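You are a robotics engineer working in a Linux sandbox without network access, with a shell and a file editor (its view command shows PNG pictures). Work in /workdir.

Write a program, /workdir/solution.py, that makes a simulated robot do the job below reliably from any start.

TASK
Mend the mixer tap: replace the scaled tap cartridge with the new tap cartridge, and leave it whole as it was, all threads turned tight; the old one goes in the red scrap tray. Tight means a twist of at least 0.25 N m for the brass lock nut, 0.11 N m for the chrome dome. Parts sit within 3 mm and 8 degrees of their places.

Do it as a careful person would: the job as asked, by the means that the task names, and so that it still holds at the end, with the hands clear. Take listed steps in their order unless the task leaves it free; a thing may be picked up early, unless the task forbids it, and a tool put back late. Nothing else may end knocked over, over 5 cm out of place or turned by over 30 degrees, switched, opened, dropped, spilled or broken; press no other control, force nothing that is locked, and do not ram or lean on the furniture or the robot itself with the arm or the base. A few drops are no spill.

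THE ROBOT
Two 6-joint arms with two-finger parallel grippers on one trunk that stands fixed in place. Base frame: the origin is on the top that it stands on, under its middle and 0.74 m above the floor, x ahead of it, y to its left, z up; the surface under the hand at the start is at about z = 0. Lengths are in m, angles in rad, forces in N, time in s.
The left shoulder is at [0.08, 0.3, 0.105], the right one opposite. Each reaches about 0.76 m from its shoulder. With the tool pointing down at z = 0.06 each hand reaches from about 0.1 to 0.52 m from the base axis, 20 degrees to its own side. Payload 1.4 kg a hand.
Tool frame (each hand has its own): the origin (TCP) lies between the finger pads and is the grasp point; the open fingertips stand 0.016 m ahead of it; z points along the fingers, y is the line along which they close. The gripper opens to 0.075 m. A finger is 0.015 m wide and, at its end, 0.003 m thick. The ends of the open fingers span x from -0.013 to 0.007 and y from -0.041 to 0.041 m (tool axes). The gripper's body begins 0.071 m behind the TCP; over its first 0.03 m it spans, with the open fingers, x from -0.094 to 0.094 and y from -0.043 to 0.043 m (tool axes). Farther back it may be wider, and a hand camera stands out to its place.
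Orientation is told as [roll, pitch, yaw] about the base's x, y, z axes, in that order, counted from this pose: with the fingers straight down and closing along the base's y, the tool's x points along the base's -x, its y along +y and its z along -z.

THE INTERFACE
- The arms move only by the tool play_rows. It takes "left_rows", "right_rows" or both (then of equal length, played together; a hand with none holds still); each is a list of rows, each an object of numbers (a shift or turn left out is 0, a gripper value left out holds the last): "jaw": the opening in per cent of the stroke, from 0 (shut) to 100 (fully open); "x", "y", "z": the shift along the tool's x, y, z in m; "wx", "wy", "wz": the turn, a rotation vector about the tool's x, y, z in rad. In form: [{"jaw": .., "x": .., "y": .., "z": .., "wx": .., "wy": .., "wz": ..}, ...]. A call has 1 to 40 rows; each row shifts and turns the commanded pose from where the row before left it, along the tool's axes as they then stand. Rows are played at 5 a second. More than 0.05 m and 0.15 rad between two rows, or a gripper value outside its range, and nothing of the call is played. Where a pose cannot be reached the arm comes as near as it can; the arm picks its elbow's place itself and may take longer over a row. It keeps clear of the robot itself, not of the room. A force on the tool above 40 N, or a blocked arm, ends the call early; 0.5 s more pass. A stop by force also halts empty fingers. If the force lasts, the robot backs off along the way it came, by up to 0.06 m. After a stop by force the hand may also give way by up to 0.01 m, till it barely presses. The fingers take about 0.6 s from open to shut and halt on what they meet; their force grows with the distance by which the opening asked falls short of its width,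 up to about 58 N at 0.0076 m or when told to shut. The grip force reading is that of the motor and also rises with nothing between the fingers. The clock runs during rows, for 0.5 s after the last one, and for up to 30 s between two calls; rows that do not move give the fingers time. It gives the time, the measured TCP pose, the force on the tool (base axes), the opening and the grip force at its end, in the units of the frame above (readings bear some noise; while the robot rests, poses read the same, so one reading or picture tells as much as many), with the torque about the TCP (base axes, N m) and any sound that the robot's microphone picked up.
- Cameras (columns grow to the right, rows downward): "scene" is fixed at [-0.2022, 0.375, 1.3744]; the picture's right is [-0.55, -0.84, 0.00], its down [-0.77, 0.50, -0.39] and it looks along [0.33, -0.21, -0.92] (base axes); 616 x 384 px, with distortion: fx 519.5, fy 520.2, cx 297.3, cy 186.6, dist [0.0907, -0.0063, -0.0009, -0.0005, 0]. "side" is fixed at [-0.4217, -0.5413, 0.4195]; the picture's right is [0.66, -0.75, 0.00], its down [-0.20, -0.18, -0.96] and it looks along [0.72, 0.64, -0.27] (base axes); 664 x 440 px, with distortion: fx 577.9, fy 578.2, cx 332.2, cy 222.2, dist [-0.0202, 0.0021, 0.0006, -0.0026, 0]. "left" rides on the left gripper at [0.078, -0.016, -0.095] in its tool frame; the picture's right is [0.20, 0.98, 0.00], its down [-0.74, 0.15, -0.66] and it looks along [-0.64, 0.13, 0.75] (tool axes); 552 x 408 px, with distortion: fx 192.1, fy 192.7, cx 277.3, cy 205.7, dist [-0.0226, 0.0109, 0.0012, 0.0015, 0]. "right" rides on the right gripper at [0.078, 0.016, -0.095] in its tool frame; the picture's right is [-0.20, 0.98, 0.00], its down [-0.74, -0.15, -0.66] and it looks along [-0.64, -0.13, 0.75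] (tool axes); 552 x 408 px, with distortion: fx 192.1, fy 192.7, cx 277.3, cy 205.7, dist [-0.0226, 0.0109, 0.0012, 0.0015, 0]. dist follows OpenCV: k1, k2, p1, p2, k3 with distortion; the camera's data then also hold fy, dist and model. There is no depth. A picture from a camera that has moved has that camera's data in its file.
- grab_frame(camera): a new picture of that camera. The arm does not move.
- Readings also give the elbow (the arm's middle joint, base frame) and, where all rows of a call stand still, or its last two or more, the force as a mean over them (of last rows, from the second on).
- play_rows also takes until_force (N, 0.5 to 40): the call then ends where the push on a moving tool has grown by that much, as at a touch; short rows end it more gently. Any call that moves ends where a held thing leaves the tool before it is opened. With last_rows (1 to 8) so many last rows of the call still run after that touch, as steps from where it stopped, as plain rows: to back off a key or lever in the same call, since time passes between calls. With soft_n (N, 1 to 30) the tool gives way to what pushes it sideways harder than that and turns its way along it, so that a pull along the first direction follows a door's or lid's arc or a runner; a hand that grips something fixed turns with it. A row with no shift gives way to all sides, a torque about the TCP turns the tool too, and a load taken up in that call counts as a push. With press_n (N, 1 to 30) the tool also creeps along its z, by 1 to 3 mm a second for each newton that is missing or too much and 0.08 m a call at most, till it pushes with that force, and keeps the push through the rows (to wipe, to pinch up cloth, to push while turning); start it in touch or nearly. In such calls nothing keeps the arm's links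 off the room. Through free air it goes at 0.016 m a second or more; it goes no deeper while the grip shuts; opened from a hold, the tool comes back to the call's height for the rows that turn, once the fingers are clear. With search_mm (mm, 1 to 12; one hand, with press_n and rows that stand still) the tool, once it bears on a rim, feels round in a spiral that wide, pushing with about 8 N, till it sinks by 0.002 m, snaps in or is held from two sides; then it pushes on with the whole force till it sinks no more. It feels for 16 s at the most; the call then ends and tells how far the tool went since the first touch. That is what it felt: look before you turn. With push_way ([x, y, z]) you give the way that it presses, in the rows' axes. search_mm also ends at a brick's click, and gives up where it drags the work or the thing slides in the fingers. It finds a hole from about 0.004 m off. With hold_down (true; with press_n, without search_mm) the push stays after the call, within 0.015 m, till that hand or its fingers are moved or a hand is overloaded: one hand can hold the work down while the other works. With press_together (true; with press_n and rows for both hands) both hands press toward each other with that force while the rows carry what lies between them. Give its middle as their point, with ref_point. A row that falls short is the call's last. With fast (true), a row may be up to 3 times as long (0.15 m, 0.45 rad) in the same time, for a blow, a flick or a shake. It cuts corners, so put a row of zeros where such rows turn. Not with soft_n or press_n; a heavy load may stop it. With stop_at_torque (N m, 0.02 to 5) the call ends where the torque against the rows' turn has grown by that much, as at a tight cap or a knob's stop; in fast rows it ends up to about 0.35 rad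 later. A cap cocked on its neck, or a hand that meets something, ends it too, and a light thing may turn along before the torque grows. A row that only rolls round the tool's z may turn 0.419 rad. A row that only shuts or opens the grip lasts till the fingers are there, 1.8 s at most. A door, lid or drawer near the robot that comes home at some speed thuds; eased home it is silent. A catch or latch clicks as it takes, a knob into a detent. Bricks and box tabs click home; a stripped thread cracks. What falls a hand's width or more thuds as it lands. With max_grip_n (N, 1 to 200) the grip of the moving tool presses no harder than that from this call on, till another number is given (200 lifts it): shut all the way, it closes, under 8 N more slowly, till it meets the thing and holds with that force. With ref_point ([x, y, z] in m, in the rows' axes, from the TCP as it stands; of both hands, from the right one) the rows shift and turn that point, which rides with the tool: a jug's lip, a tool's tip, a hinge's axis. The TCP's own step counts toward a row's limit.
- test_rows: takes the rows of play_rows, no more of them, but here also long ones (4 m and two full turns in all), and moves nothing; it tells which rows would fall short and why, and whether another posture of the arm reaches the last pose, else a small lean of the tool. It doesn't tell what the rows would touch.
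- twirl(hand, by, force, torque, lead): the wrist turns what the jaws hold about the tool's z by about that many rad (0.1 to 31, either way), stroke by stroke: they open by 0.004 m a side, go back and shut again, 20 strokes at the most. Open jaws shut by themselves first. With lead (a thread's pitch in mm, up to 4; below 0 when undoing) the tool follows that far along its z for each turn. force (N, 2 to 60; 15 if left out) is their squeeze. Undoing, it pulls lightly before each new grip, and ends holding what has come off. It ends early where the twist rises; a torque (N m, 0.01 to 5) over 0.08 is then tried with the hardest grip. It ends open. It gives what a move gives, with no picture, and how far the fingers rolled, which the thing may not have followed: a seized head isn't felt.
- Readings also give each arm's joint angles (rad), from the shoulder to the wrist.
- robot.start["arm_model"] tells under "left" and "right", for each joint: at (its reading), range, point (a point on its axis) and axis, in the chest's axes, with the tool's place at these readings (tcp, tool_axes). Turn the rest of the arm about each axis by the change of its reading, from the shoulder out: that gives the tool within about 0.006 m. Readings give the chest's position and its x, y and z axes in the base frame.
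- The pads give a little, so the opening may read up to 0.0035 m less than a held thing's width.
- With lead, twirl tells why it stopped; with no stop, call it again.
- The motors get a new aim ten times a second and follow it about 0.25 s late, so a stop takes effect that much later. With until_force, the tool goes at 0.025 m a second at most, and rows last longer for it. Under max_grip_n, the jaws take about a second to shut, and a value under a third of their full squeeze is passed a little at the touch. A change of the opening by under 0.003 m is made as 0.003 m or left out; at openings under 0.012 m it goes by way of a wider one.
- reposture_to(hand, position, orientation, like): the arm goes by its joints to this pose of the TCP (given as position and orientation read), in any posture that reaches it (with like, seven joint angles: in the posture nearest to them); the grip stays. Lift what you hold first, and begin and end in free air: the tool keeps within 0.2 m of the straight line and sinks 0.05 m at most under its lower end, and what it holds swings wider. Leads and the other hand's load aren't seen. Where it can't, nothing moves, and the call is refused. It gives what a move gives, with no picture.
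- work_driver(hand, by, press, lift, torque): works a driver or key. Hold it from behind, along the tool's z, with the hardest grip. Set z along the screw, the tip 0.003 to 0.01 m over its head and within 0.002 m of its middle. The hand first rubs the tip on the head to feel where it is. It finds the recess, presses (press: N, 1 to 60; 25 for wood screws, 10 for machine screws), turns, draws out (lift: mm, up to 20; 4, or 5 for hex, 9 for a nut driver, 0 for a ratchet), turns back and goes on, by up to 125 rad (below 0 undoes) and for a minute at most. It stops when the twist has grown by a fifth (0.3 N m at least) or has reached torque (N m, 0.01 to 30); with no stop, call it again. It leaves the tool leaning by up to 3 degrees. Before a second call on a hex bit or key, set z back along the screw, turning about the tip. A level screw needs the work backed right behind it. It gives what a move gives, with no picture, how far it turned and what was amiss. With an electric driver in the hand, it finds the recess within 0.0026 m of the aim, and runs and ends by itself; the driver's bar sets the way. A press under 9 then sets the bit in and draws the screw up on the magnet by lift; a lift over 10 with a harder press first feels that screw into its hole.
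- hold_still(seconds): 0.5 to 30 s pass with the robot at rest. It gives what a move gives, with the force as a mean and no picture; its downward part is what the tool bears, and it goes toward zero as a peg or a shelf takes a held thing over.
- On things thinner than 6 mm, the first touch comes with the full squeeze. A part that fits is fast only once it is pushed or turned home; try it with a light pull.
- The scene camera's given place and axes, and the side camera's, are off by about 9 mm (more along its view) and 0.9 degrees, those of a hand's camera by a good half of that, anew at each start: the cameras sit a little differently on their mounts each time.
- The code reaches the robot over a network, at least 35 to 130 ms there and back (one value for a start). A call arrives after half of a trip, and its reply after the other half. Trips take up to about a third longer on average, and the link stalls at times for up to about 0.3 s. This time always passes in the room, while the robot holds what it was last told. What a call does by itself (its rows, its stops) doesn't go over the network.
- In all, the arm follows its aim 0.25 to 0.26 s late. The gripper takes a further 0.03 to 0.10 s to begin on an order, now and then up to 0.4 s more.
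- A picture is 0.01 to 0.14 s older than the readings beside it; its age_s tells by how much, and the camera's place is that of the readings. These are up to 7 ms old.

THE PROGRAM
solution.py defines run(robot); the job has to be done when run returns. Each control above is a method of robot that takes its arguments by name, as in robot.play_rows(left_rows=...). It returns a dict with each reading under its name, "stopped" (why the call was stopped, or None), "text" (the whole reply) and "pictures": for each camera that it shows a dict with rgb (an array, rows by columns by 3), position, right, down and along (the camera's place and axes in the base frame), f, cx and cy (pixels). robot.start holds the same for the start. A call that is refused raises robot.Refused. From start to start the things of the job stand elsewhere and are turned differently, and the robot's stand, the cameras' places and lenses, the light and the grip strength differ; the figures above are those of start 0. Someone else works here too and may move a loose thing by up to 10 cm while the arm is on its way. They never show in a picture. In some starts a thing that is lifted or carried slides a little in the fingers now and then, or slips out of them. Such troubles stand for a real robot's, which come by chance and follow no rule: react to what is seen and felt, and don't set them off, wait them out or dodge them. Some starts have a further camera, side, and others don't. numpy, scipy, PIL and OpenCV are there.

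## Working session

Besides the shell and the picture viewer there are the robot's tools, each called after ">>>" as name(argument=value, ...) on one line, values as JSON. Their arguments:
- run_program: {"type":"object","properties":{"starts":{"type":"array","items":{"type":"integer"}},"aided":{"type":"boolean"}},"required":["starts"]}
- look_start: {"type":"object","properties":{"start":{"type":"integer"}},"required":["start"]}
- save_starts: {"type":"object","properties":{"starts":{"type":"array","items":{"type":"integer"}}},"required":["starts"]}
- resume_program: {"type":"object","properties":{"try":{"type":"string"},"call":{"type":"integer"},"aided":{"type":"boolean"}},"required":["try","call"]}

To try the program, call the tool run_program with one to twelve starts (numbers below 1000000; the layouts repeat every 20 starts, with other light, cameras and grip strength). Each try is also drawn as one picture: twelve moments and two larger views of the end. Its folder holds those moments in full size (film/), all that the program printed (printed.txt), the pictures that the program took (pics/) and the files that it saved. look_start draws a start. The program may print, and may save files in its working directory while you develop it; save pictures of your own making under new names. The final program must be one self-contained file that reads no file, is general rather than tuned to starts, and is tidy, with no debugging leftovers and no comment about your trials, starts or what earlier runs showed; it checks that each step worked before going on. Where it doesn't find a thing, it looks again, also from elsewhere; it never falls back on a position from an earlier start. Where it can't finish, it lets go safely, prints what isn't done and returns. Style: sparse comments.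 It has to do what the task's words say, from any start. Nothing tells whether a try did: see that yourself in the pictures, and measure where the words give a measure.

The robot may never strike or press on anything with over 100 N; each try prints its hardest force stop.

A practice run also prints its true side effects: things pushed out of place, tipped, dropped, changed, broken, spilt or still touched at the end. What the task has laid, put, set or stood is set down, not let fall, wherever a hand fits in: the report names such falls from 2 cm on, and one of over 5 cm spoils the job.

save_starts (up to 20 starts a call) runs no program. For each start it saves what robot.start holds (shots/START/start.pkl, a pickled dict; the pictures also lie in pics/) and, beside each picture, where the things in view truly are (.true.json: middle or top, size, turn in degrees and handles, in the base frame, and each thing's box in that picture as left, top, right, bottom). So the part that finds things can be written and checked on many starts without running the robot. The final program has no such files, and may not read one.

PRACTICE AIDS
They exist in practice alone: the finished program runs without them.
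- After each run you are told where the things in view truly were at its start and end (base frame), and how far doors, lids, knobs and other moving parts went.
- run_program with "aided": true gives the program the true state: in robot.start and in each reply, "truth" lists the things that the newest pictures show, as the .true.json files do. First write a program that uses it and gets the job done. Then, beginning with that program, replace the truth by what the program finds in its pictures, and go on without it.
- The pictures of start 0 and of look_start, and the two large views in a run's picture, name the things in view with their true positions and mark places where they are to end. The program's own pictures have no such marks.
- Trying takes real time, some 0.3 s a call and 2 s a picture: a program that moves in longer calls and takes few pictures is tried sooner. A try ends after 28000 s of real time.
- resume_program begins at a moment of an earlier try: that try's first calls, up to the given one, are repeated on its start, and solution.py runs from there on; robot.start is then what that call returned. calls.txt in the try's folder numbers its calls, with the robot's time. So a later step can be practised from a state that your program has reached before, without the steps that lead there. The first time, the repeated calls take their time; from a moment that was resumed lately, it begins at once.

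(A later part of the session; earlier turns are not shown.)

>>> run_program(starts=[2010,2011,2012,2013,2014,2015,2016,2017,2018,2019], aided=false)

```text
start 2010: the program ran to its end; ended at 688 s after 447 calls; force stops 0; side effects: none; picture: runs/061_start2010/film.png
truly, at the start (base frame, m): new tap cartridge middle [0.174, -0.019, 0.032], turned -60.0 degrees; chrome dome middle [0.142, 0.106, 0.085], turned -98.0 degrees; tap lever middle [0.114, 0.11, 0.117], turned -98.0 degrees; red scrap tray top [0.143, -0.149, 0.004], turned -114.0 degrees; leaflet middle [0.395, 0.204, 0.133], turned -90.0 degrees; red scrap tray middle [0.143, -0.149, 0.014], turned 66.0 degrees
truly, at the end (base frame, m): new tap cartridge middle [0.141, 0.106, 0.088], turned -98.0 degrees; chrome dome middle [0.142, 0.106, 0.085], turned -85.0 degrees; tap lever middle [0.114, 0.11, 0.117], turned -98.0 degrees; scaled tap cartridge middle [0.143, -0.146, 0.036], turned -53.0 degrees; red scrap tray top [0.143, -0.149, 0.004], turned -114.0 degrees; leaflet middle [0.395, 0.204, 0.133], turned -90.0 degrees; red scrap tray middle [0.143, -0.149, 0.014], turned 66.0 degrees

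start 2011: the program ran to its end; ended at 583 s after 407 calls; force stops 0; side effects: none; picture: runs/061_start2011/film.png
truly, at the start (base frame, m): new tap cartridge middle [0.084, -0.019, 0.032], turned 75.0 degrees; chrome dome middle [0.187, -0.195, 0.085], turned 91.0 degrees; tap lever middle [0.215, -0.194, 0.117], turned 91.0 degrees; red scrap tray top [0.258, 0.0, 0.004], turned -88.0 degrees; red scrap tray middle [0.258, 0.0, 0.014], turned 92.0 degrees
truly, at the end (base frame, m): new tap cartridge middle [0.189, -0.195, 0.088], turned 91.0 degrees; chrome dome middle [0.187, -0.195, 0.085], turned 174.0 degrees; tap lever middle [0.215, -0.193, 0.117], turned 93.0 degrees; scaled tap cartridge middle [0.257, 0.003, 0.036], turned 106.0 degrees; red scrap tray top [0.258, 0.0, 0.004], turned -88.0 degrees; red scrap tray middle [0.258, 0.0, 0.014], turned 92.0 degrees; leaflet middle [-0.132, -0.44, 0.133], turned 98.0 degrees

start 2012: the program ran to its end; ended at 654 s after 470 calls; force stops 0; side effects: none; picture: runs/061_start2012/film.png
truly, at the start (base frame, m): new tap cartridge middle [0.212, -0.051, 0.032], turned -1.0 degrees; chrome dome middle [0.069, -0.108, 0.085], turned 51.0 degrees; tap lever middle [0.091, -0.126, 0.117], turned 51.0 degrees; red scrap tray top [0.34, 0.107, 0.004], turned -130.0 degrees; red scrap tray middle [0.34, 0.107, 0.014], turned 50.0 degrees
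truly, at the end (base frame, m): new tap cartridge middle [0.07, -0.109, 0.088], turned 50.0 degrees; chrome dome middle [0.069, -0.108, 0.085], turned 15.0 degrees; tap lever middle [0.091, -0.126, 0.117], turned 51.0 degrees; scaled tap cartridge middle [0.33, 0.089, 0.036], turned -54.0 degrees; red scrap tray top [0.34, 0.107, 0.004], turned -130.0 degrees; red scrap tray middle [0.34, 0.107, 0.014], turned 50.0 degrees

start 2013: the program ran to its end; ended at 826 s after 517 calls; force stops 0; side effects: none; picture: runs/061_start2013/film.png
truly, at the start (base frame, m): new tap cartridge middle [0.244, -0.045, 0.032], turned -125.0 degrees; chrome dome middle [0.139, -0.146, 0.085], turned 93.0 degrees; tap lever middle [0.168, -0.145, 0.117], turned 93.0 degrees; red scrap tray top [0.219, 0.137, 0.004], turned -69.0 degrees; red scrap tray middle [0.219, 0.137, 0.014], turned 111.0 degrees
truly, at the end (base frame, m): new tap cartridge middle [0.141, -0.146, 0.088], turned 93.0 degrees; chrome dome middle [0.139, -0.146, 0.085], turned -61.0 degrees; tap lever middle [0.168, -0.145, 0.117], turned 93.0 degrees; scaled tap cartridge middle [0.224, 0.12, 0.023], turned 78.0 degrees; red scrap tray top [0.219, 0.137, 0.004], turned -69.0 degrees; red scrap tray middle [0.219, 0.137, 0.014], turned 111.0 degrees; leaflet middle [-0.15, -0.4, 0.133], turned 100.0 degrees

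start 2014: the program ran to its end; ended at 974 s after 737 calls; force stops 0; side effects: none; picture: runs/061_start2014/film.png
truly, at the start (base frame, m): new tap cartridge middle [0.023, -0.168, 0.032], turned -54.0 degrees; chrome dome middle [0.127, -0.148, 0.085], turned 94.0 degrees; tap lever middle [0.156, -0.146, 0.117], turned 94.0 degrees; red scrap tray top [0.161, 0.089, 0.004], turned -114.0 degrees; red scrap tray middle [0.161, 0.089, 0.014], turned 66.0 degrees
truly, at the end (base frame, m): new tap cartridge middle [0.129, -0.148, 0.088], turned 93.0 degrees; chrome dome middle [0.127, -0.148, 0.085], turned -149.0 degrees; tap lever middle [0.156, -0.146, 0.117], turned 94.0 degrees; scaled tap cartridge middle [0.158, 0.09, 0.036], turned 170.0 degrees; red scrap tray top [0.161, 0.089, 0.004], turned -114.0 degrees; red scrap tray middle [0.161, 0.089, 0.014], turned 66.0 degrees; leaflet middle [-0.17, -0.348, 0.133], turned 81.0 degrees

start 2015: the program ran to its end; ended at 662 s after 468 calls; force stops 0; side effects: none; picture: runs/061_start2015/film.png
truly, at the start (base frame, m): new tap cartridge middle [0.354, 0.017, 0.032], turned -137.0 degrees; chrome dome middle [0.233, -0.12, 0.085], turned 83.0 degrees; tap lever middle [0.261, -0.124, 0.117], turned 83.0 degrees; red scrap tray top [0.245, 0.196, 0.004], turned -61.0 degrees; red scrap tray middle [0.245, 0.196, 0.014], turned 119.0 degrees
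truly, at the end (base frame, m): new tap cartridge middle [0.234, -0.12, 0.088], turned 83.0 degrees; chrome dome middle [0.233, -0.12, 0.085], turned 132.0 degrees; tap lever middle [0.261, -0.124, 0.117], turned 83.0 degrees; scaled tap cartridge middle [0.237, 0.183, 0.036], turned -171.0 degrees; red scrap tray top [0.245, 0.196, 0.004], turned -61.0 degrees; red scrap tray middle [0.245, 0.196, 0.014], turned 119.0 degrees

start 2016: the program ran to its end; ended at 894 s after 739 calls; force stops 0; side effects: none; picture: runs/061_start2016/film.png
truly, at the start (base frame, m): new tap cartridge middle [0.074, 0.144, 0.032], turned -130.0 degrees; chrome dome middle [0.033, -0.111, 0.085], turned 59.0 degrees; tap lever middle [0.058, -0.126, 0.117], turned 59.0 degrees; red scrap tray top [0.243, 0.03, 0.004], turned -91.0 degrees; red scrap tray middle [0.243, 0.03, 0.014], turned 89.0 degrees
truly, at the end (base frame, m): new tap cartridge middle [0.034, -0.112, 0.088], turned 59.0 degrees; chrome dome middle [0.033, -0.111, 0.085], turned 159.0 degrees; tap lever middle [0.058, -0.125, 0.117], turned 62.0 degrees; red scrap tray top [0.243, 0.03, 0.004], turned -91.0 degrees; red scrap tray middle [0.243, 0.03, 0.014], turned 89.0 degrees

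start 2017: the program ran to its end; ended at 695 s after 490 calls; force stops 0; side effects: none; picture: runs/061_start2017/film.png
truly, at the start (base frame, m): new tap cartridge middle [0.083, -0.049, 0.032], turned 176.0 degrees; chrome dome middle [0.142, 0.091, 0.085], turned -91.0 degrees; tap lever middle [0.114, 0.092, 0.117], turned -91.0 degrees; red scrap tray top [0.232, -0.16, 0.004], turned 50.0 degrees; leaflet middle [0.48, 0.177, 0.133], turned -77.0 degrees; red scrap tray middle [0.232, -0.16, 0.014], turned -130.0 degrees
truly, at the end (base frame, m): new tap cartridge middle [0.14, 0.091, 0.088], turned -90.0 degrees; chrome dome middle [0.142, 0.091, 0.085], turned -117.0 degrees; tap lever middle [0.114, 0.091, 0.117], turned -90.0 degrees; scaled tap cartridge middle [0.235, -0.165, 0.036], turned 29.0 degrees; red scrap tray top [0.232, -0.16, 0.004], turned 50.0 degrees; red scrap tray middle [0.232, -0.16, 0.014], turned -130.0 degrees

start 2018: the program ran to its end; ended at 667 s after 460 calls; force stops 0; side effects: none; picture: runs/061_start2018/film.png
truly, at the start (base frame, m): new tap cartridge middle [0.128, -0.111, 0.032], turned -107.0 degrees; chrome dome middle [0.181, 0.104, 0.085], turned -102.0 degrees; tap lever middle [0.153, 0.11, 0.117], turned -102.0 degrees; red scrap tray top [0.249, -0.192, 0.004], turned 62.0 degrees; leaflet middle [0.48, 0.172, 0.133], turned -111.0 degrees; red scrap tray middle [0.249, -0.192, 0.014], turned -118.0 degrees
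truly, at the end (base frame, m): new tap cartridge middle [0.179, 0.104, 0.088], turned -102.0 degrees; chrome dome middle [0.181, 0.104, 0.085], turned -85.0 degrees; tap lever middle [0.153, 0.11, 0.117], turned -101.0 degrees; scaled tap cartridge middle [0.243, -0.178, 0.036], turned -57.0 degrees; red scrap tray top [0.249, -0.192, 0.004], turned 62.0 degrees; red scrap tray middle [0.249, -0.192, 0.014], turned -118.0 degrees; leaflet middle [0.48, 0.172, 0.133], turned -111.0 degrees

start 2019: the program ran to its end; ended at 586 s after 408 calls; force stops 0; side effects: none; picture: runs/061_start2019/film.png
truly, at the start (base frame, m): new tap cartridge middle [0.074, -0.065, 0.032], turned 46.0 degrees; chrome dome middle [0.194, -0.196, 0.085], turned 102.0 degrees; tap lever middle [0.222, -0.19, 0.117], turned 102.0 degrees; red scrap tray top [0.21, 0.073, 0.004], turned -170.0 degrees; red scrap tray middle [0.21, 0.073, 0.014], turned 10.0 degrees
truly, at the end (base frame, m): new tap cartridge middle [0.196, -0.196, 0.088], turned 103.0 degrees; chrome dome middle [0.194, -0.196, 0.085], turned 146.0 degrees; tap lever middle [0.222, -0.189, 0.117], turned 103.0 degrees; scaled tap cartridge middle [0.213, 0.07, 0.036], turned 73.0 degrees; red scrap tray middle [0.21, 0.073, 0.014], turned 10.0 degrees
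```

```bash
cd /workdir && sed -n 1,700p solution.py | cut -c1-200 | head -c 29000
```

```text
"""Replaces the cartridge of a mixer tap with one arm, guided by the scene camera and the hand's camera."""
import re
from contextlib import suppress
from functools import lru_cache
from itertools import islice, takewhile
from typing import NamedTuple

import cv2
import numpy as np
from scipy.linalg import block_diag
from scipy.spatial import ConvexHull
from scipy.spatial.transform import Rotation

X, Y, Z = np.eye(3)
DOWN = np.diag([-1.0, 1.0, -1.0])


def turn(v):
    return cv2.Rodrigues(np.asarray(v, float).reshape(3))[0]


def turn_of(R):
    return Rotation.from_matrix(R).as_rotvec()


def pose(R=np.eye(3), p=(0, 0, 0)):
    T = np.eye(4)
    T[:3, :3], T[:3, 3] = R, p
    return T


def twist(x):
    return pose(turn(x[3:6]), x[:3])


def inv(T):
    return pose(T[:3, :3].T, -T[:3, :3].T @ T[:3, 3])


def put(T, P):
    return np.asarray(P, float) @ T[:3, :3].T + T[:3, 3]


def wrap(a):
    return (a + np.pi) % (2 * np.pi) - np.pi


def unit(v):
    v = np.asarray(v, float)
    return v / np.maximum(np.linalg.norm(v, axis=-1, keepdims=True), 1e-12)


def ranked(pairs):
    return sorted(pairs, key=lambda pair: -pair[0])


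def solve(residual, x, root, centre, soft=1.0, rounds=5):
    """Robust Gauss-Newton. The prior has its mean at centre and the covariance root @ root.T."""
    root = np.diag(root) if np.ndim(root) == 1 else root
    u = np.linalg.solve(root, x - centre)
    for _ in range(rounds):
        x = centre + root @ u
        r = residual(x)
        J = np.stack([(residual(x + d * 1e-3) - r) * 1e3 for d in root.T], 1)
        w = 1 / (1 + (r / soft) ** 2)
        H = J.T @ (J * w[:, None]) + np.eye(len(u))
        u = u - np.linalg.solve(H, J.T @ (w * r) + u)
    return centre + root @ u, root @ np.linalg.solve(H, root.T)


class View:
    def __init__(self, picture):
        self.rgb = np.asarray(picture["rgb"], np.float32)
        self.smooth = cv2.GaussianBlur(self.rgb, (0, 0), 0.7)
        u, _, vt = np.linalg.svd(np.array([picture["right"], picture["down"], picture["along"]], float).T)
        self.pose = pose(u @ vt, picture["position"])
        self.f = np.array([picture["f"], picture.get("fy", picture["f"])], float)
        self.c = np.array([picture["cx"], picture["cy"]], float)
        self.k = np.array(picture.get("dist", np.zeros(5)), float)
        self.size = np.array(self.rgb.shape[1::-1])
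        self.hidden = self.blank = np.zeros(self.rgb.shape[:2], np.float32)

    def pixels(self, P, camera=None):
        camera = self.pose if camera is None else camera
        q = (np.asarray(P, float) - camera[:3, 3]) @ camera[:3, :3]
        depth = np.maximum(q[..., 2], 1e-3)
        x, y, k = q[..., 0] / depth, q[..., 1] / depth, self.k
        r2 = np.minimum(x * x + y * y, 4.0)
        g = 1 + r2 * (k[0] + r2 * (k[1] + r2 * k[4]))
        return np.stack([x * g + 2 * k[2] * x * y + k[3] * (r2 + 2 * x * x),
                         y * g + 2 * k[3] * x * y + k[2] * (r2 + 2 * y * y)], -1) * self.f + self.c

    def on_level(self, uv, z):
        uv = np.asarray(uv, float)
        K = np.array([[self.f[0], 0, self.c[0]], [0, self.f[1], self.c[1]], [0, 0, 1]])
        n = cv2.undistortPoints(uv.reshape(-1, 1, 2), K, self.k).reshape(uv.shape)
        d = np.concatenate([n, np.ones_like(n[..., :1])], -1) @ self.pose[:3, :3].T
        return self.pose[:3, 3] + d * ((z - self.pose[2, 3]) / np.minimum(d[..., 2:], -1e-3))

    def inside(self, uv, margin=2):
        return np.all((uv > margin) & (uv < self.size - 1 - margin), -1)

    def sample(self, uv, image=None):
        image = self.smooth if image is None else image
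        flat = np.clip(uv, -5, 3000).astype(np.float32).reshape(-1, 2)
        grid = np.resize(flat, (-(-len(flat) // 512), 512, 2))
        out = cv2.remap(image, grid, None, cv2.INTER_LINEAR, borderMode=cv2.BORDER_REPLICATE)
        return out.reshape(-1, *image.shape[2:])[:len(flat)].reshape(*uv.shape[:-1], *image.shape[2:])

    def edges(self, uv, normal, tint, reach, least=2.0):
        """Offset along each normal to the strongest colour step of the given tint (zero: any)."""
        t = np.arange(-reach - 1, reach + 1.01, 0.5)
        along = normal[:, ::-1] * [1, -1]
        strip = sum(self.sample((uv + along * s)[:, None] + normal[:, None] * t[:, None]) for s in (-0.8, 0, 0.8)) / 3
        step = strip[:, 2:] - strip[:, :-2]
        score = np.where(np.any(tint, 1)[:, None], np.einsum("ntc,nc->nt", step, tint), np.linalg.norm(step, axis=2))
        t = t[1:-1]
        peak = (score[:, 1:-1] >= score[:, :-2]) & (score[:, 1:-1] > score[:, 2:])
        best = np.argmax(peak * score[:, 1:-1] * (1 - 0.4 * (t[1:-1] / reach) ** 2), 1) + 1
        i = np.arange(len(uv))
        a, b, c = score[i, best - 1], score[i, best], score[i, best + 1]
        offset = t[best] + 0.25 * (a - c) / np.minimum(a - 2 * b + c, -1e-6)
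        return offset, peak[i, best - 1] & (b > least) & self.inside(uv)


class Outline:
    """Edge samples of a model: points, tangents, outward directions and the colour step going out."""

    def __init__(self):
        self.P = self.T = self.N = self.tint = np.zeros((0, 3))

    def add(self, P, T, N, tint):
        parts = np.broadcast_arrays(P, T, N, unit(tint))
        self.P, self.T, self.N, self.tint = (np.vstack(p) for p in zip((self.P, self.T, self.N, self.tint), parts))
        return self

    def line(self, a, b, out, tint, count):
        a, b = np.array(a, float), np.array(b, float)
        return self.add(a + (b - a) * ((np.arange(count) + 0.5) / count)[:, None], unit(b - a), out, tint)

    def only(self, keep):
        self.P, self.T, self.N, self.tint = (a[keep] for a in (self.P, self.T, self.N, self.tint))
        return self

    def seen(self, view, camera):
        uv = view.pixels(self.P, camera)
        n = unit(view.pixels(self.P + self.T * 1e-4, camera) - uv)[:, ::-1] * [1, -1]
        return uv, n * np.sign(np.sum(n * (view.pixels(self.P + self.N * 1e-4, camera) - uv), 1))[:, None]


def ring(radius, z, count=24):
    a = np.arange(count) * 2 * np.pi / count
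    return np.stack([radius * np.cos(a), radius * np.sin(a), np.full(count, z)], 1)


def drum(radius, z0, z1):
    return np.vstack([ring(radius, z0, 16), ring(radius, z1, 16)])


def block(xs, ys, zs):
    return np.array([[x, y, z] for x in xs for y in ys for z in zs])


def grid(span, step):
    return np.arange(-np.round(span / step), np.round(span / step) + 1) * step


def shade(view, solids, camera, grow=2):
    """Mask of the pixels that convex solids cover."""
    mask = np.zeros(view.rgb.shape[:2], np.uint8)
    for P in solids:
        P = P[(P - camera[:3, 3]) @ camera[:3, 2] > 0.005]
        if len(P) > 2:
            cv2.fillConvexPoly(mask, cv2.convexHull(np.round(view.pixels(P, camera)).astype(np.int32)), 1)
    return cv2.dilate(mask, np.ones((2 * grow + 1,) * 2, np.uint8)).astype(np.float32)


def finger_outline(width):
    lines = [((0.0059, 0.0040, 0.011), (0.0060, 0.00736, -0.008), 1, 10),
             ((0.0063, 0.00954, -0.016), (0.0061, 0.02389, -0.050), 1, 20),
             ((-0.0097, 0.00005, 0.011), (-0.0510, 0.00269, -0.035), -1, 24)]
    outline = Outline()
    for s in (-1, 1):
        for a, b, out, count in lines:
            outline.line((a + Y * width / 2) * [1, s, 1], (b + Y * width / 2) * [1, s, 1], Y * s * out, (1, 1, 1), count)
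    return outline


def hand_solids(width):
    finger = np.array([[0.006, 0, 0.016], [0.006, 0.004, 0.016], [-0.006, 0, 0.016], [0.006, 0.026, -0.055],
                       [0.008, 0.026, -0.07], [0.008, 0, -0.07], [-0.075, 0.003, -0.06], [-0.07, 0.026, -0.07]])
    return [(finger + Y * width / 2) * [1, s, 1] for s in (-1, 1)] + [block((-0.09, 0.008), (-0.065, 0.065), (-0.13, -0.066))]


def fit_mount(view, nominal, width):
    """The hand camera's true place in the tool frame, from the fingers' outline, and the share of it that agrees."""
    outline = finger_outline(width)
    shifts, n = block(grid(0.015, 0.0015), grid(0.015, 0.0015), grid(0.028, 0.002)), outline.seen(view, nominal)[1]
    uv, light = view.pixels(outline.P - (shifts @ nominal[:3, :3].T)[:, None], nominal), np.log(view.smooth.sum(2) + 20)
    contrast = np.clip(view.sample(uv + 3 * n, light) - view.sample(uv - 3 * n, light), -0.3, 0.3).mean(1)

    def refined(x):
        for reach in (6, 4, 3, 2):
            uv, n = outline.seen(view, nominal @ twist(x))
            offset, ok = view.edges(uv, n, outline.tint, reach)
            P, target, n = outline.P[ok], (uv + n * offset[:, None])[ok], n[ok]

            def residual(x):
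                return np.sum((view.pixels(P, nominal @ twist(x)) - target) * n, 1) / 0.4
            x = solve(residual, x, np.array([0.0035, 0.0035, 0.007, 0.005, 0.005, 0.005]), np.zeros(6), soft=reach / 2)[0]
        return np.sum(np.exp(-residual(x) ** 2)) / len(ok), nominal @ twist(x)
    return ranked(refined(np.r_[shift, 0, 0, 0]) for shift in shifts[np.argsort(-contrast)[:6]])[0]


def yellowness(rgb):
    warm = (np.minimum(rgb[..., 0], 1.25 * rgb[..., 1]) + rgb[..., 1]) / 2
    return (warm - rgb[..., 2]) / (warm + rgb[..., 2] + 12)


def board_outline():
    """Eight edges of 30 samples each: the wooden board's, then the white plate's."""
    outline = Outline()
    for hx, hy, z, tint in ((0.07, 0.08, 0.0072, (-1, -0.45, 0.3)), (0.055, 0.055, 0.0122, (0.1, -0.3, -1))):
        for s in (-1, 1):
            outline.line((s * hx, 0.004 - hy, z), (s * hx, hy - 0.004, z), X * s, tint, 30)
            outline.line((0.004 - hx, s * hy, z), (hx - 0.004, s * hy, z), Y * s, tint, 30)
    return outline


def board_patches():
    """Points on the wood, on the plate and round the board, with the weight of yellowness at each."""
    def frame(hx, hy, z):
        t = np.linspace(-1, 1, 12)
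        return np.array([[u * hx, s * hy, z] for u in t for s in (-1, 1)] + [[s * hx, u * hy, z] for u in t for s in (-1, 1)])
    P = [frame(0.0625, 0.062, 0.008), frame(0.0625, 0.073, 0.008), frame(0.047, 0.047, 0.011), frame(0.079, 0.089, 0.004)]
    return np.vstack(P), np.repeat([1.0, 1.0, -1.0, -1.0], 48)


SPOUT = np.vstack([block([0], (-0.016, 0.016), (0.027, 0.046)), block([0.119], (-0.016, 0.016), (0.04, 0.066))])


def tap_solids():
    return [drum(0.029, 0.01, 0.102), SPOUT, drum(0.022, 0.1, 0.13), block((0, 0.08), (-0.012, 0.012), (0.115, 0.13))]


def board_shift(view, camera, hand, solids, span):
    """Coarse search by colour: the camera pose, in the tap's frame, that lays the board on its picture."""
    P, weight = board_patches()
    image = np.where(hand > 0, np.nan, yellowness(view.smooth)).astype(np.float32)
    free = view.sample(view.pixels(P, camera), shade(view, solids, camera)) < 0.5
    steps = np.arange(-span, span + 1e-6, 0.004)
    shifts = block(steps, steps, [0])
    best = (-np.inf, np.eye(4))
    for yaw in (-0.08, 0, 0.08):
        for dz in (-0.012, 0, 0.012):
            uv = view.pixels(put(pose(turn(Z * yaw), Z * dz), P[free]) + shifts[:, None], camera)
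            f = np.where(view.inside(uv), view.sample(uv, image), np.nan)
            seen, f = np.isfinite(f), np.nan_to_num(f)
            mean = f.sum(1, keepdims=True) / np.maximum(seen.sum(1, keepdims=True), 1)
            score = np.sum((f - mean) * seen * weight[free], 1)
            if score.max() > best[0]:
                best = (score.max(), pose(turn(Z * yaw), Z * dz + shifts[score.argmax()]))
    return inv(best[1]) @ camera


def fit_board(view, camera_of, first, centre, cov, hidden, solids, reaches):
    """Fits a state x, with camera_of(x) in the tap's frame, to the board's edges. Gives x, its covariance,
    how many edge samples agree and how many should be in sight."""
    outline, n_state = board_outline(), len(centre)
    facing = np.sum((camera_of(first)[:3, 3] - outline.P) * outline.N, 1)[::30] > 0
    root = block_diag(np.linalg.cholesky(cov), np.diag(np.where(facing, 0.3, 0.12)))
    lean = np.repeat([0.15, -0.15], 4) + 0.2 * facing * (np.arange(8) < 4)
    x = np.r_[first, lean]
    for reach in reaches:
        camera = camera_of(x[:n_state])
        uv, n = outline.seen(view, camera)
        offset, ok = view.edges(uv, n, outline.tint, reach, 4)
        free = view.inside(uv) & (view.sample(uv, np.maximum(hidden, shade(view, solids, camera))) < 0.5)
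        ok &= free
        P, target, n, edge = outline.P[ok], (uv + n * offset[:, None])[ok], n[ok], np.flatnonzero(ok) // 30

        def residual(x):
            return (np.sum((view.pixels(P, camera_of(x[:n_state])) - target) * n, 1) + x[n_state:][edge]) / 0.3
        x, posterior = solve(residual, x, root, np.r_[centre, lean], soft=reach * 0.7, rounds=3)
    return x[:n_state], posterior[:n_state, :n_state], int(np.sum(np.abs(residual(x)) < 2)), int(free.sum())


class Chain:
    """Closed-form kinematics of one arm, with its measures taken from the robot's model."""

    def __init__(self, model, chest):
        point, axis = np.array(model["point"]) + chest, unit(model["axis"])
        axes, tcp = np.array(model["tool_axes"]).T, np.array(model["tcp"]) + chest
        self.foot = np.array([*point[0, :2], point[1, 2]])
        hinge = point[5] + axis[5] * ((point[6] - point[5]) @ axis[5])
        self.lengths = [np.linalg.norm(b - a) for a, b in zip((self.foot, point[1], point[3], point[4]),
                                                              (point[1], point[3], point[4], hinge))]
        self.offset = axes.T @ (tcp - hinge)
        used = [0, 1, 3, 4, 5, 6]
        now = self.angles(pose(axes, tcp))
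        sign = np.sign([axis[0, 2], 1, 1, 1, 1, 1])
        span = (np.array(model["range"]) - np.array(model["at"])[:, None])[used] * sign[:, None] + now[:, None]
        self.low, self.high = span.min(1), span.max(1)
        self.low[2] = 0.15

    def angles(self, T):
        """Joint angles for a tool pose; the elbow's is NaN where the arm is too short."""
        shoulder, upper, fore, link = self.lengths
        hinge = T[:3, 3] - T[:3, :3] @ self.offset - self.foot
        swing = np.arctan2(hinge[1], hinge[0])
        R = turn(-Z * swing) @ T[:3, :3]
        pitch, side = np.arctan2(R[0, 2], R[2, 2]) % (2 * np.pi), np.arcsin(np.clip(R[1, 2], -1, 1))
        r, z = np.hypot(*hinge[:2]) - shoulder - link * np.sin(pitch), hinge[2] - link * np.cos(pitch)
        c = (r * r + z * z - upper ** 2 - fore ** 2) / (2 * upper * fore)
        elbow = np.arccos(c) if abs(c) <= 1 else np.nan
        lift = np.arctan2(r, z) - np.arctan2(fore * np.sin(elbow), upper + fore * np.cos(elbow))
        return np.array([swing, lift, elbow, pitch - lift - elbow, side, np.arctan2(R[1, 0], R[1, 1])])

    def joints(self, q):
        """Shoulder, elbow, wrist and the wrist's second hinge."""
        slopes = np.r_[np.pi / 2, np.cumsum(q[1:4])]
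        links = np.stack([np.sin(slopes), np.zeros(4), np.cos(slopes)], 1) * np.array(self.lengths)[:, None]
        return self.foot + np.cumsum(links, 0) @ turn(Z * q[0]).T

    def tool(self, q):
        R = turn(Z * q[0]) @ turn(Y * np.sum(q[1:4])) @ turn(-X * q[4]) @ turn(Z * q[5])
        return pose(R, self.joints(q)[3] + R @ self.offset)

    def margins(self, q):
        return np.nan_to_num(np.minimum(q - self.low, self.high - q), nan=-1)


STROKE = 0.075
JOINT_MARGIN = 0.025
FRICTION = np.radians([0.2, 0.45, 0.5, 0.4, 0.5, 0.27])
PLAY = np.radians([0.25, 0.3, 0.4, 0.4, 0.25, 0.25])


def upright(p, yaw):
    return pose(turn(Z * yaw) @ DOWN, p)


def yaw_of(T):
    return np.arctan2(-T[0, 1], T[1, 1])


def raised(T, dz):
    return pose(T[:3, :3], T[:3, 3] + Z * dz)


def apart(A, B):
    """The distance between two poses, with height counting less."""
    return np.linalg.norm((A - B)[:3, 3] * [1, 1, 0.4])


def path(start, goals, step, angle=0.135):
    poses = []
    for a, b in zip((start, *goals), goals):
        shift, w = (b - a)[:3, 3], turn_of(b[:3, :3] @ a[:3, :3].T)
        n = int(max(1, np.ceil(np.linalg.norm(shift) / step), np.ceil(np.linalg.norm(w) / angle)))
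        poses += [pose(turn(w * t) @ a[:3, :3], a[:3, 3] + shift * t) for t in np.arange(1, n + 1) / n]
    return poses


def rows_through(start, poses):
    steps = [inv(a) @ b for a, b in zip((start, *poses), poses)]
    return [dict(zip(("x", "y", "z", "wx", "wy", "wz"), map(float, np.r_[T[:3, 3], turn_of(T[:3, :3])]))) for T in steps]


def read_pose(reply, side):
    return pose(Rotation.from_euler("xyz", reply[side + "_orientation"]).as_matrix() @ DOWN, reply[side + "_position"])


class Arm:
    """One arm, addressed in the tap's frame. Every look at the board refines what its readings are off by:
    the state holds joint offsets, joint play, the tap's place in the base frame and a turn of the camera."""

    def __init__(self, robot, reply, side, chain, tap):
        self.robot, self.side, self.chain, self.snapped = robot, side, chain, False
        self.take(reply)
        self.command = self.read.copy()
        self.state = np.r_[np.zeros(12), tap[:2, 3], np.arctan2(tap[1, 0], tap[0, 0]), np.zeros(3)]
        self.cov = np.diag(np.r_[np.radians([0.5, 0.7, 1, 2, 2, 3]), PLAY, 0.015, 0.015, 0.04, [0.004] * 3] ** 2)
        self.looked_at = self.angles
        view = View(robot.start["pictures"][side])
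        self.nominal = inv(read_pose(robot.start, side)) @ view.pose
        self.mount_fit, self.mount = fit_mount(view, self.nominal, self.width)
        self.aim, self.slack = self.tool(), np.zeros(6)
        self.lag = np.stack([np.zeros(6), FRICTION], 1)
        self.lag_cov = np.tile(np.diag([0.005, 0.002]) ** 2, (6, 1, 1))

    def take(self, reply):
        self.reply, self.read = reply, read_pose(reply, self.side)
        self.angles = self.chain.angles(self.read)
        self.width = reply[self.side + "_grip_width"]
        self.force, self.moment = (np.array(reply[f"{self.side}_{name}"]) for name in ("force", "moment"))
        self.snapped |= "snap" in reply["text"]

    def base(self, state=None):
        x = self.state if state is None else state
        return inv(pose(turn(Z * x[14]), (x[12], x[13], 0)))

    def tool(self, state=None):
        x = self.state if state is None else state
        return self.base(x) @ self.chain.tool(self.angles + x[:6] + x[6:12])

    def camera(self, state=None):
        x = self.state if state is None else state
        return self.tool(x) @ pose(turn(x[15:18])) @ self.mount

    def angles_for(self, goal):
        return self.chain.angles(inv(self.base()) @ goal) - self.state[:6] - self.state[6:12]

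    def tool_at(self, q):
        return self.base() @ self.chain.tool(q + self.state[:6] + self.state[6:12])

    def margins(self, T):
        return self.chain.margins(self.angles_for(T) + self.lag[:, 0])

    def foot(self):
        return put(self.base(), self.chain.foot)

    def lean_axis(self, T):
        return unit((T[:3, 3] - self.foot())[[1, 0, 2]] * [1, -1, 0])

    def eased(self, T, most=0.7):
        """The pose, with the fingers leaning outward or inward as far as the arm's stretch needs, if that helps."""
        for lean in sorted(np.arange(-0.2, most, 0.02).round(2), key=abs):
            leaning = pose(turn(self.lean_axis(T) * lean) @ T[:3, :3], T[:3, 3])
            if self.margins(leaning)[1:4].min() > JOINT_MARGIN:
                return leaning
        return T

    def look(self, solids, load=(), span=0.0):
        """A hand picture that carries the camera's true pose, and a mask of what the hand hides."""
        view = View(self.robot.grab_frame(camera=self.side)["pictures"][self.side])
        if span:
            self.mount_fit, self.mount = ranked([(self.mount_fit, self.mount), fit_mount(view, self.nominal, self.width)])[0]
        view.hidden = shade(view, hand_solids(self.width), self.mount)
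        hidden = np.maximum(view.hidden, shade(view, load, self.mount, 4))
        kept = np.ones(18)
        kept[6:12] = 0.8 * np.exp(-np.linalg.norm(self.angles - self.looked_at))
        centre, cov = self.state * kept, self.cov * np.outer(kept, kept)
        cov[6:12, 6:12] += np.diag(PLAY ** 2 * (1 - kept[6:12] ** 2))
        first, reaches = centre, (6, 3, 2)
        if span:
            coarse = inv(board_shift(view, self.camera(centre), hidden, solids, span))

            def misfit(x):
                T = coarse @ self.camera(x) @ pose(p=Z * 0.2)
                return np.r_[(T[:3, 3] - Z * 0.2) / 0.002, turn_of(T[:3, :3]) / 0.04]
            first, reaches = solve(misfit, centre, np.linalg.cholesky(cov), centre, soft=30)[0], (9, 5, 3, 2)
        state, posterior, agree, expected = fit_board(view, self.camera, first, centre, cov, hidden, solids, reaches)
        view.board = agree if agree >= max(30, 0.55 * expected) and unit(self.camera()[:3, 3])[2] > 0.22 else 0
        self.state, self.cov = (state, posterior) if view.board else (centre, cov)
        self.looked_at, view.pose = self.angles, self.camera()
        return view

    def allowed(self, poses):
        """How many of the poses (40 at most) the robot agrees to pass through, one after the other."""
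        commands = [self.chain.tool(self.angles_for(T) + self.lag[:, 0]) for T in poses]
        text = self.robot.test_rows(**{self.side + "_rows": rows_through(self.command, commands)})["text"]
        short = re.search(r"\(row (\d+)", text)
        return int(short[1]) - 1 if short else len(poses)

    def play(self, rows, **options):
        """Plays the rows; False where they ended early or fell short."""
        for i in range(0, len(rows), 40):
            self.take(self.robot.play_rows(**{self.side + "_rows": rows[i:i + 40]}, **options))
            if self.reply["stopped"] or "out of reach" in self.reply["text"]:
                self.regain()
                return False
        return True

    def regain(self):
        """After a call that ended early the commanded pose is unknown: name one outright."""
        T = self.chain.tool(self.angles + self.lag[:, 0])
        angles = Rotation.from_matrix(T[:3, :3] @ DOWN).as_euler("xyz")
        try:
            self.take(self.robot.reposture_to(hand=self.side, position=T[:3, 3].tolist(), orientation=angles.tolist(),
                                              like=list(self.reply[self.side + "_joint angles"])))
        except self.robot.Refused:
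            T = self.read
        self.command, self.aim, self.slack = T, self.tool(), np.zeros(6)

    def move(self, *goals, step=0.015, touching=False):
        """Straight moves through the goals. Each joint is led by what its friction and sag take from it."""
        start = self.aim if touching else self.tool()
        joints = np.array([self.angles_for(T) for T in (start, *path(start, goals, step))])
        if np.isnan(joints).any():
            return False
        commands = []
        for last, q in zip(joints, joints[1:]):
            self.slack = np.clip(self.slack + (q - last) / 0.0015, -1, 1)
            q = q + self.lag[:, 0] + self.lag[:, 1] * self.slack
            commands.append(self.chain.tool(np.clip(q, self.chain.low + 0.005, self.chain.high - 0.005)))
        rows = rows_through(self.command, path(self.command, commands, 0.045, 0.148))
        self.command, self.aim, before = commands[-1], goals[-1], self.angles
        done = self.play(rows)
        if done and not touching:
            self.learn(np.linalg.norm(self.angles - before))
        return done

    def learn(self, travel):
        h = np.stack([np.ones(6), self.slack], 1)
        P = self.lag_cov + np.diag([0.0012 ** 2 + (0.004 * travel) ** 2, 0.0003 ** 2])
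        Ph = np.einsum("jab,jb->ja", P, h)
        gain = Ph / (np.sum(h * Ph, 1) + 0.0015 ** 2)[:, None]
        surprise = self.chain.angles(self.command) - self.angles - np.sum(h * self.lag, 1)
        self.lag = np.clip(self.lag + gain * np.clip(surprise, -0.02, 0.02)[:, None], [-0.04, 0.001], [0.04, 0.02])
        self.lag_cov = P - gain[:, :, None] * Ph[:, None]

    def settle(self, goal, within=0.0005, tries=5):
        """Comes to rest at the goal. Where something is in the way, that isn't taken for the joints' lag."""
        lag = self.lag
        for _ in range(tries):
            off = inv(goal) @ self.tool()
            if apart(goal, self.tool()) < within and np.linalg.norm(turn_of(off[:3, :3])) < 20 * within or not self.move(goal):
                return
        if apart(goal, self.tool()) > within + 0.0012 or np.abs(self.lag - lag).max() > 0.012:
            self.lag = lag

    def open(self, width=STROKE):
        if abs(min(width, STROKE) - self.width) > 0.003:
            self.play([{"jaw": float(min(100, 100 * width / STROKE))}], max_grip_n=200)

    def grip(self, force):
        self.play([{"jaw": 0}, {}], max_grip_n=force)


CELL = 0.004
FLOOR = np.stack(np.meshgrid(np.arange(-0.45, 0.75, CELL), np.arange(-0.7, 0.7, CELL), [0.0], indexing="ij"), -1)[:, :, 0]
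TRAY_FLOOR, TRAY_RIM = 0.004, 0.028
TRAY = block((-0.06, 0.06), (-0.05, 0.05), (0, TRAY_RIM))
LEAFLET = np.vstack([block((-0.097, 0.097), (-0.21, 0.21), [0]), block([-0.057], (-0.21, 0.21), [0.265])])


def cell_of(P):
    i = np.round((np.asarray(P)[..., :2] - FLOOR[0, 0, :2]) / CELL).astype(int)
    return tuple(np.moveaxis(np.clip(i, 0, np.array(FLOOR.shape[:2]) - 1), -1, 0))


def level(x, y, yaw=0.0, z=0.0):
    return pose(turn(Z * yaw), (x, y, z))


def heading(T):
    return np.arctan2(T[1, 0], T[0, 0])


def hues(rgb):
    """Warmth, greenness and brightness; the first two stay the same in shadow."""
    r, g, b = np.moveaxis(np.log(rgb + 8), -1, 0)
    return np.stack([r - b, g - (r + b) / 2, (r + g + b) / 3], -1)


def commonest(values):
    near = np.abs(values[:, 0] - np.quantile(values[:, 0], 0.25)) < 0.1
    return np.median(values[near], 0)


def is_table(hue):
    return (np.abs(hue[..., 0]) < 0.12) & (np.abs(hue[..., 1]) < 0.07)


def is_red(hue):
    return (hue[..., 0] > 0.15) & (hue[..., 1] < -0.12)


def best_match(layers, weights, yaws, half):
    """The level pose at which the templates weights(x, y) agree best with the layers, and the score."""
    t = np.arange(-half, half + 1e-6, CELL)
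    u, v = np.meshgrid(t, t, indexing="ij")
    best = (-np.inf, None)
    for yaw in yaws:
        kernels = weights(u * np.cos(yaw) + v * np.sin(yaw), v * np.cos(yaw) - u * np.sin(yaw))
        score = sum(cv2.filter2D(np.float32(layer), -1, np.float32(k / k.sum()), borderType=cv2.BORDER_CONSTANT)
                    for layer, k in zip(layers, kernels)) / len(layers)
        if score.max() > best[0]:
            best = (score.max(), level(*FLOOR.reshape(-1, 3)[score.argmax(), :2], yaw))
    return best


def blobs(mask):
    count, labels = cv2.connectedComponents(np.uint8(mask))
    return sorted((labels == i for i in range(1, count)), key=np.count_nonzero, reverse=True)


def coarse_pixels(view):
    return np.stack(np.meshgrid(*(np.arange(0, n, 3) for n in view.size)), -1)


def best_cover(view, gain, corners, places, yaws):
    """The level pose at which a convex body covers most gain on the coarse pixels, with that gain and its area."""
    def covered(x):
        hull = cv2.convexHull(np.int32(np.clip(view.pixels(put(level(*x), corners)), -2000, 2000) * 16 / 3))
        return gain[cv2.fillConvexPoly(np.zeros(gain.shape, np.uint8), hull, 1, shift=4) > 0]

    def best(tries):
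        return max(tries, key=lambda x: covered(x).sum())
    tries = [best(places * [1, 1, 0] + Z * yaw) for yaw in yaws]
    for size in np.repeat([0.03, 0.015, 0.007, 0.003], 3):
        tries = [best(x + block(*[(0, -size, size)] * 3) * [1, 1, 5]) for x in tries]
    x = best(tries)
    return covered(x).sum(), covered(x).size, level(*x)


def find_tray(view, hidden, on_table):
    """The red tray's pose, or None where less than about half of it shows."""
    hue, P = hues(view.smooth[::3, ::3]), view.on_level(coarse_pixels(view), 0.015)
    red = is_red(hue) & on_table(P)
    for blob in blobs(red)[:1]:
        gain = np.where(red, 1, hidden[::3, ::3] - 1)
        cover, area, T = best_cover(view, gain, TRAY, np.median(P[blob], 0)[None], np.arange(6) * np.pi / 6)
        if cover > 0.35 * area and view.inside(view.pixels(T[:3, 3]), 15):
            return T


class Survey:
    """A fixed camera's picture laid flat on the table, in the base frame."""

    def __init__(self, view, robot_solids):
        self.view, uv = view, view.pixels(FLOOR + Z * 0.005)
        self.hidden = shade(view, robot_solids, view.pose, 1)
        self.seen = view.inside(uv) & (view.sample(uv, self.hidden) < 0.5)
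        middle = self.seen & (np.abs(FLOOR[..., 0] - 0.15) < 0.15) & (np.abs(FLOOR[..., 1]) < 0.3)
        self.image = hues(view.smooth)
        self.image -= commonest(view.sample(uv[middle], self.image))
        self.hue = view.sample(uv, self.image)
        table = cv2.morphologyEx(np.uint8(is_table(self.hue) & view.inside(uv)), cv2.MORPH_OPEN, np.ones((4, 4)))
        self.table = np.any([b for b in blobs(table) if b.sum() > 150] or [table], 0)
        self.top = cv2.fillConvexPoly(np.zeros_like(table), cv2.convexHull(cv2.findNonZero(np.uint8(self.t
```

```bash
cd /workdir && cmp solution.py dev/v043/solution_ran060.py && echo same; for d in runs/061_*; do echo "== $d printed: $(wc -c < $d/printed.txt) calls: $(wc -l < $d/calls.txt) reposture: $(grep -c reposture $d/calls.txt) pics: $(grep -c grab $d/calls.txt)"; cat $d/printed.txt; awk '/grab_frame/{n++} /reposture/{print "   reposture at call", $1, $2, "after pic", n}' $d/calls.txt; done
```

```text
same
== runs/061_start2010 printed: 0 calls: 447 reposture: 0 pics: 86
== runs/061_start2011 printed: 0 calls: 407 reposture: 0 pics: 77
== runs/061_start2012 printed: 0 calls: 470 reposture: 0 pics: 88
== runs/061_start2013 printed: 0 calls: 517 reposture: 1 pics: 110
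   reposture at call 130 260.3 after pic 25
== runs/061_start2014 printed: 0 calls: 737 reposture: 0 pics: 154
== runs/061_start2015 printed: 0 calls: 468 reposture: 0 pics: 87
== runs/061_start2016 printed: 0 calls: 739 reposture: 0 pics: 152
== runs/061_start2017 printed: 0 calls: 490 reposture: 0 pics: 93
== runs/061_start2018 printed: 0 calls: 460 reposture: 0 pics: 89
== runs/061_start2019 printed: 0 calls: 408 reposture: 0 pics: 75
```

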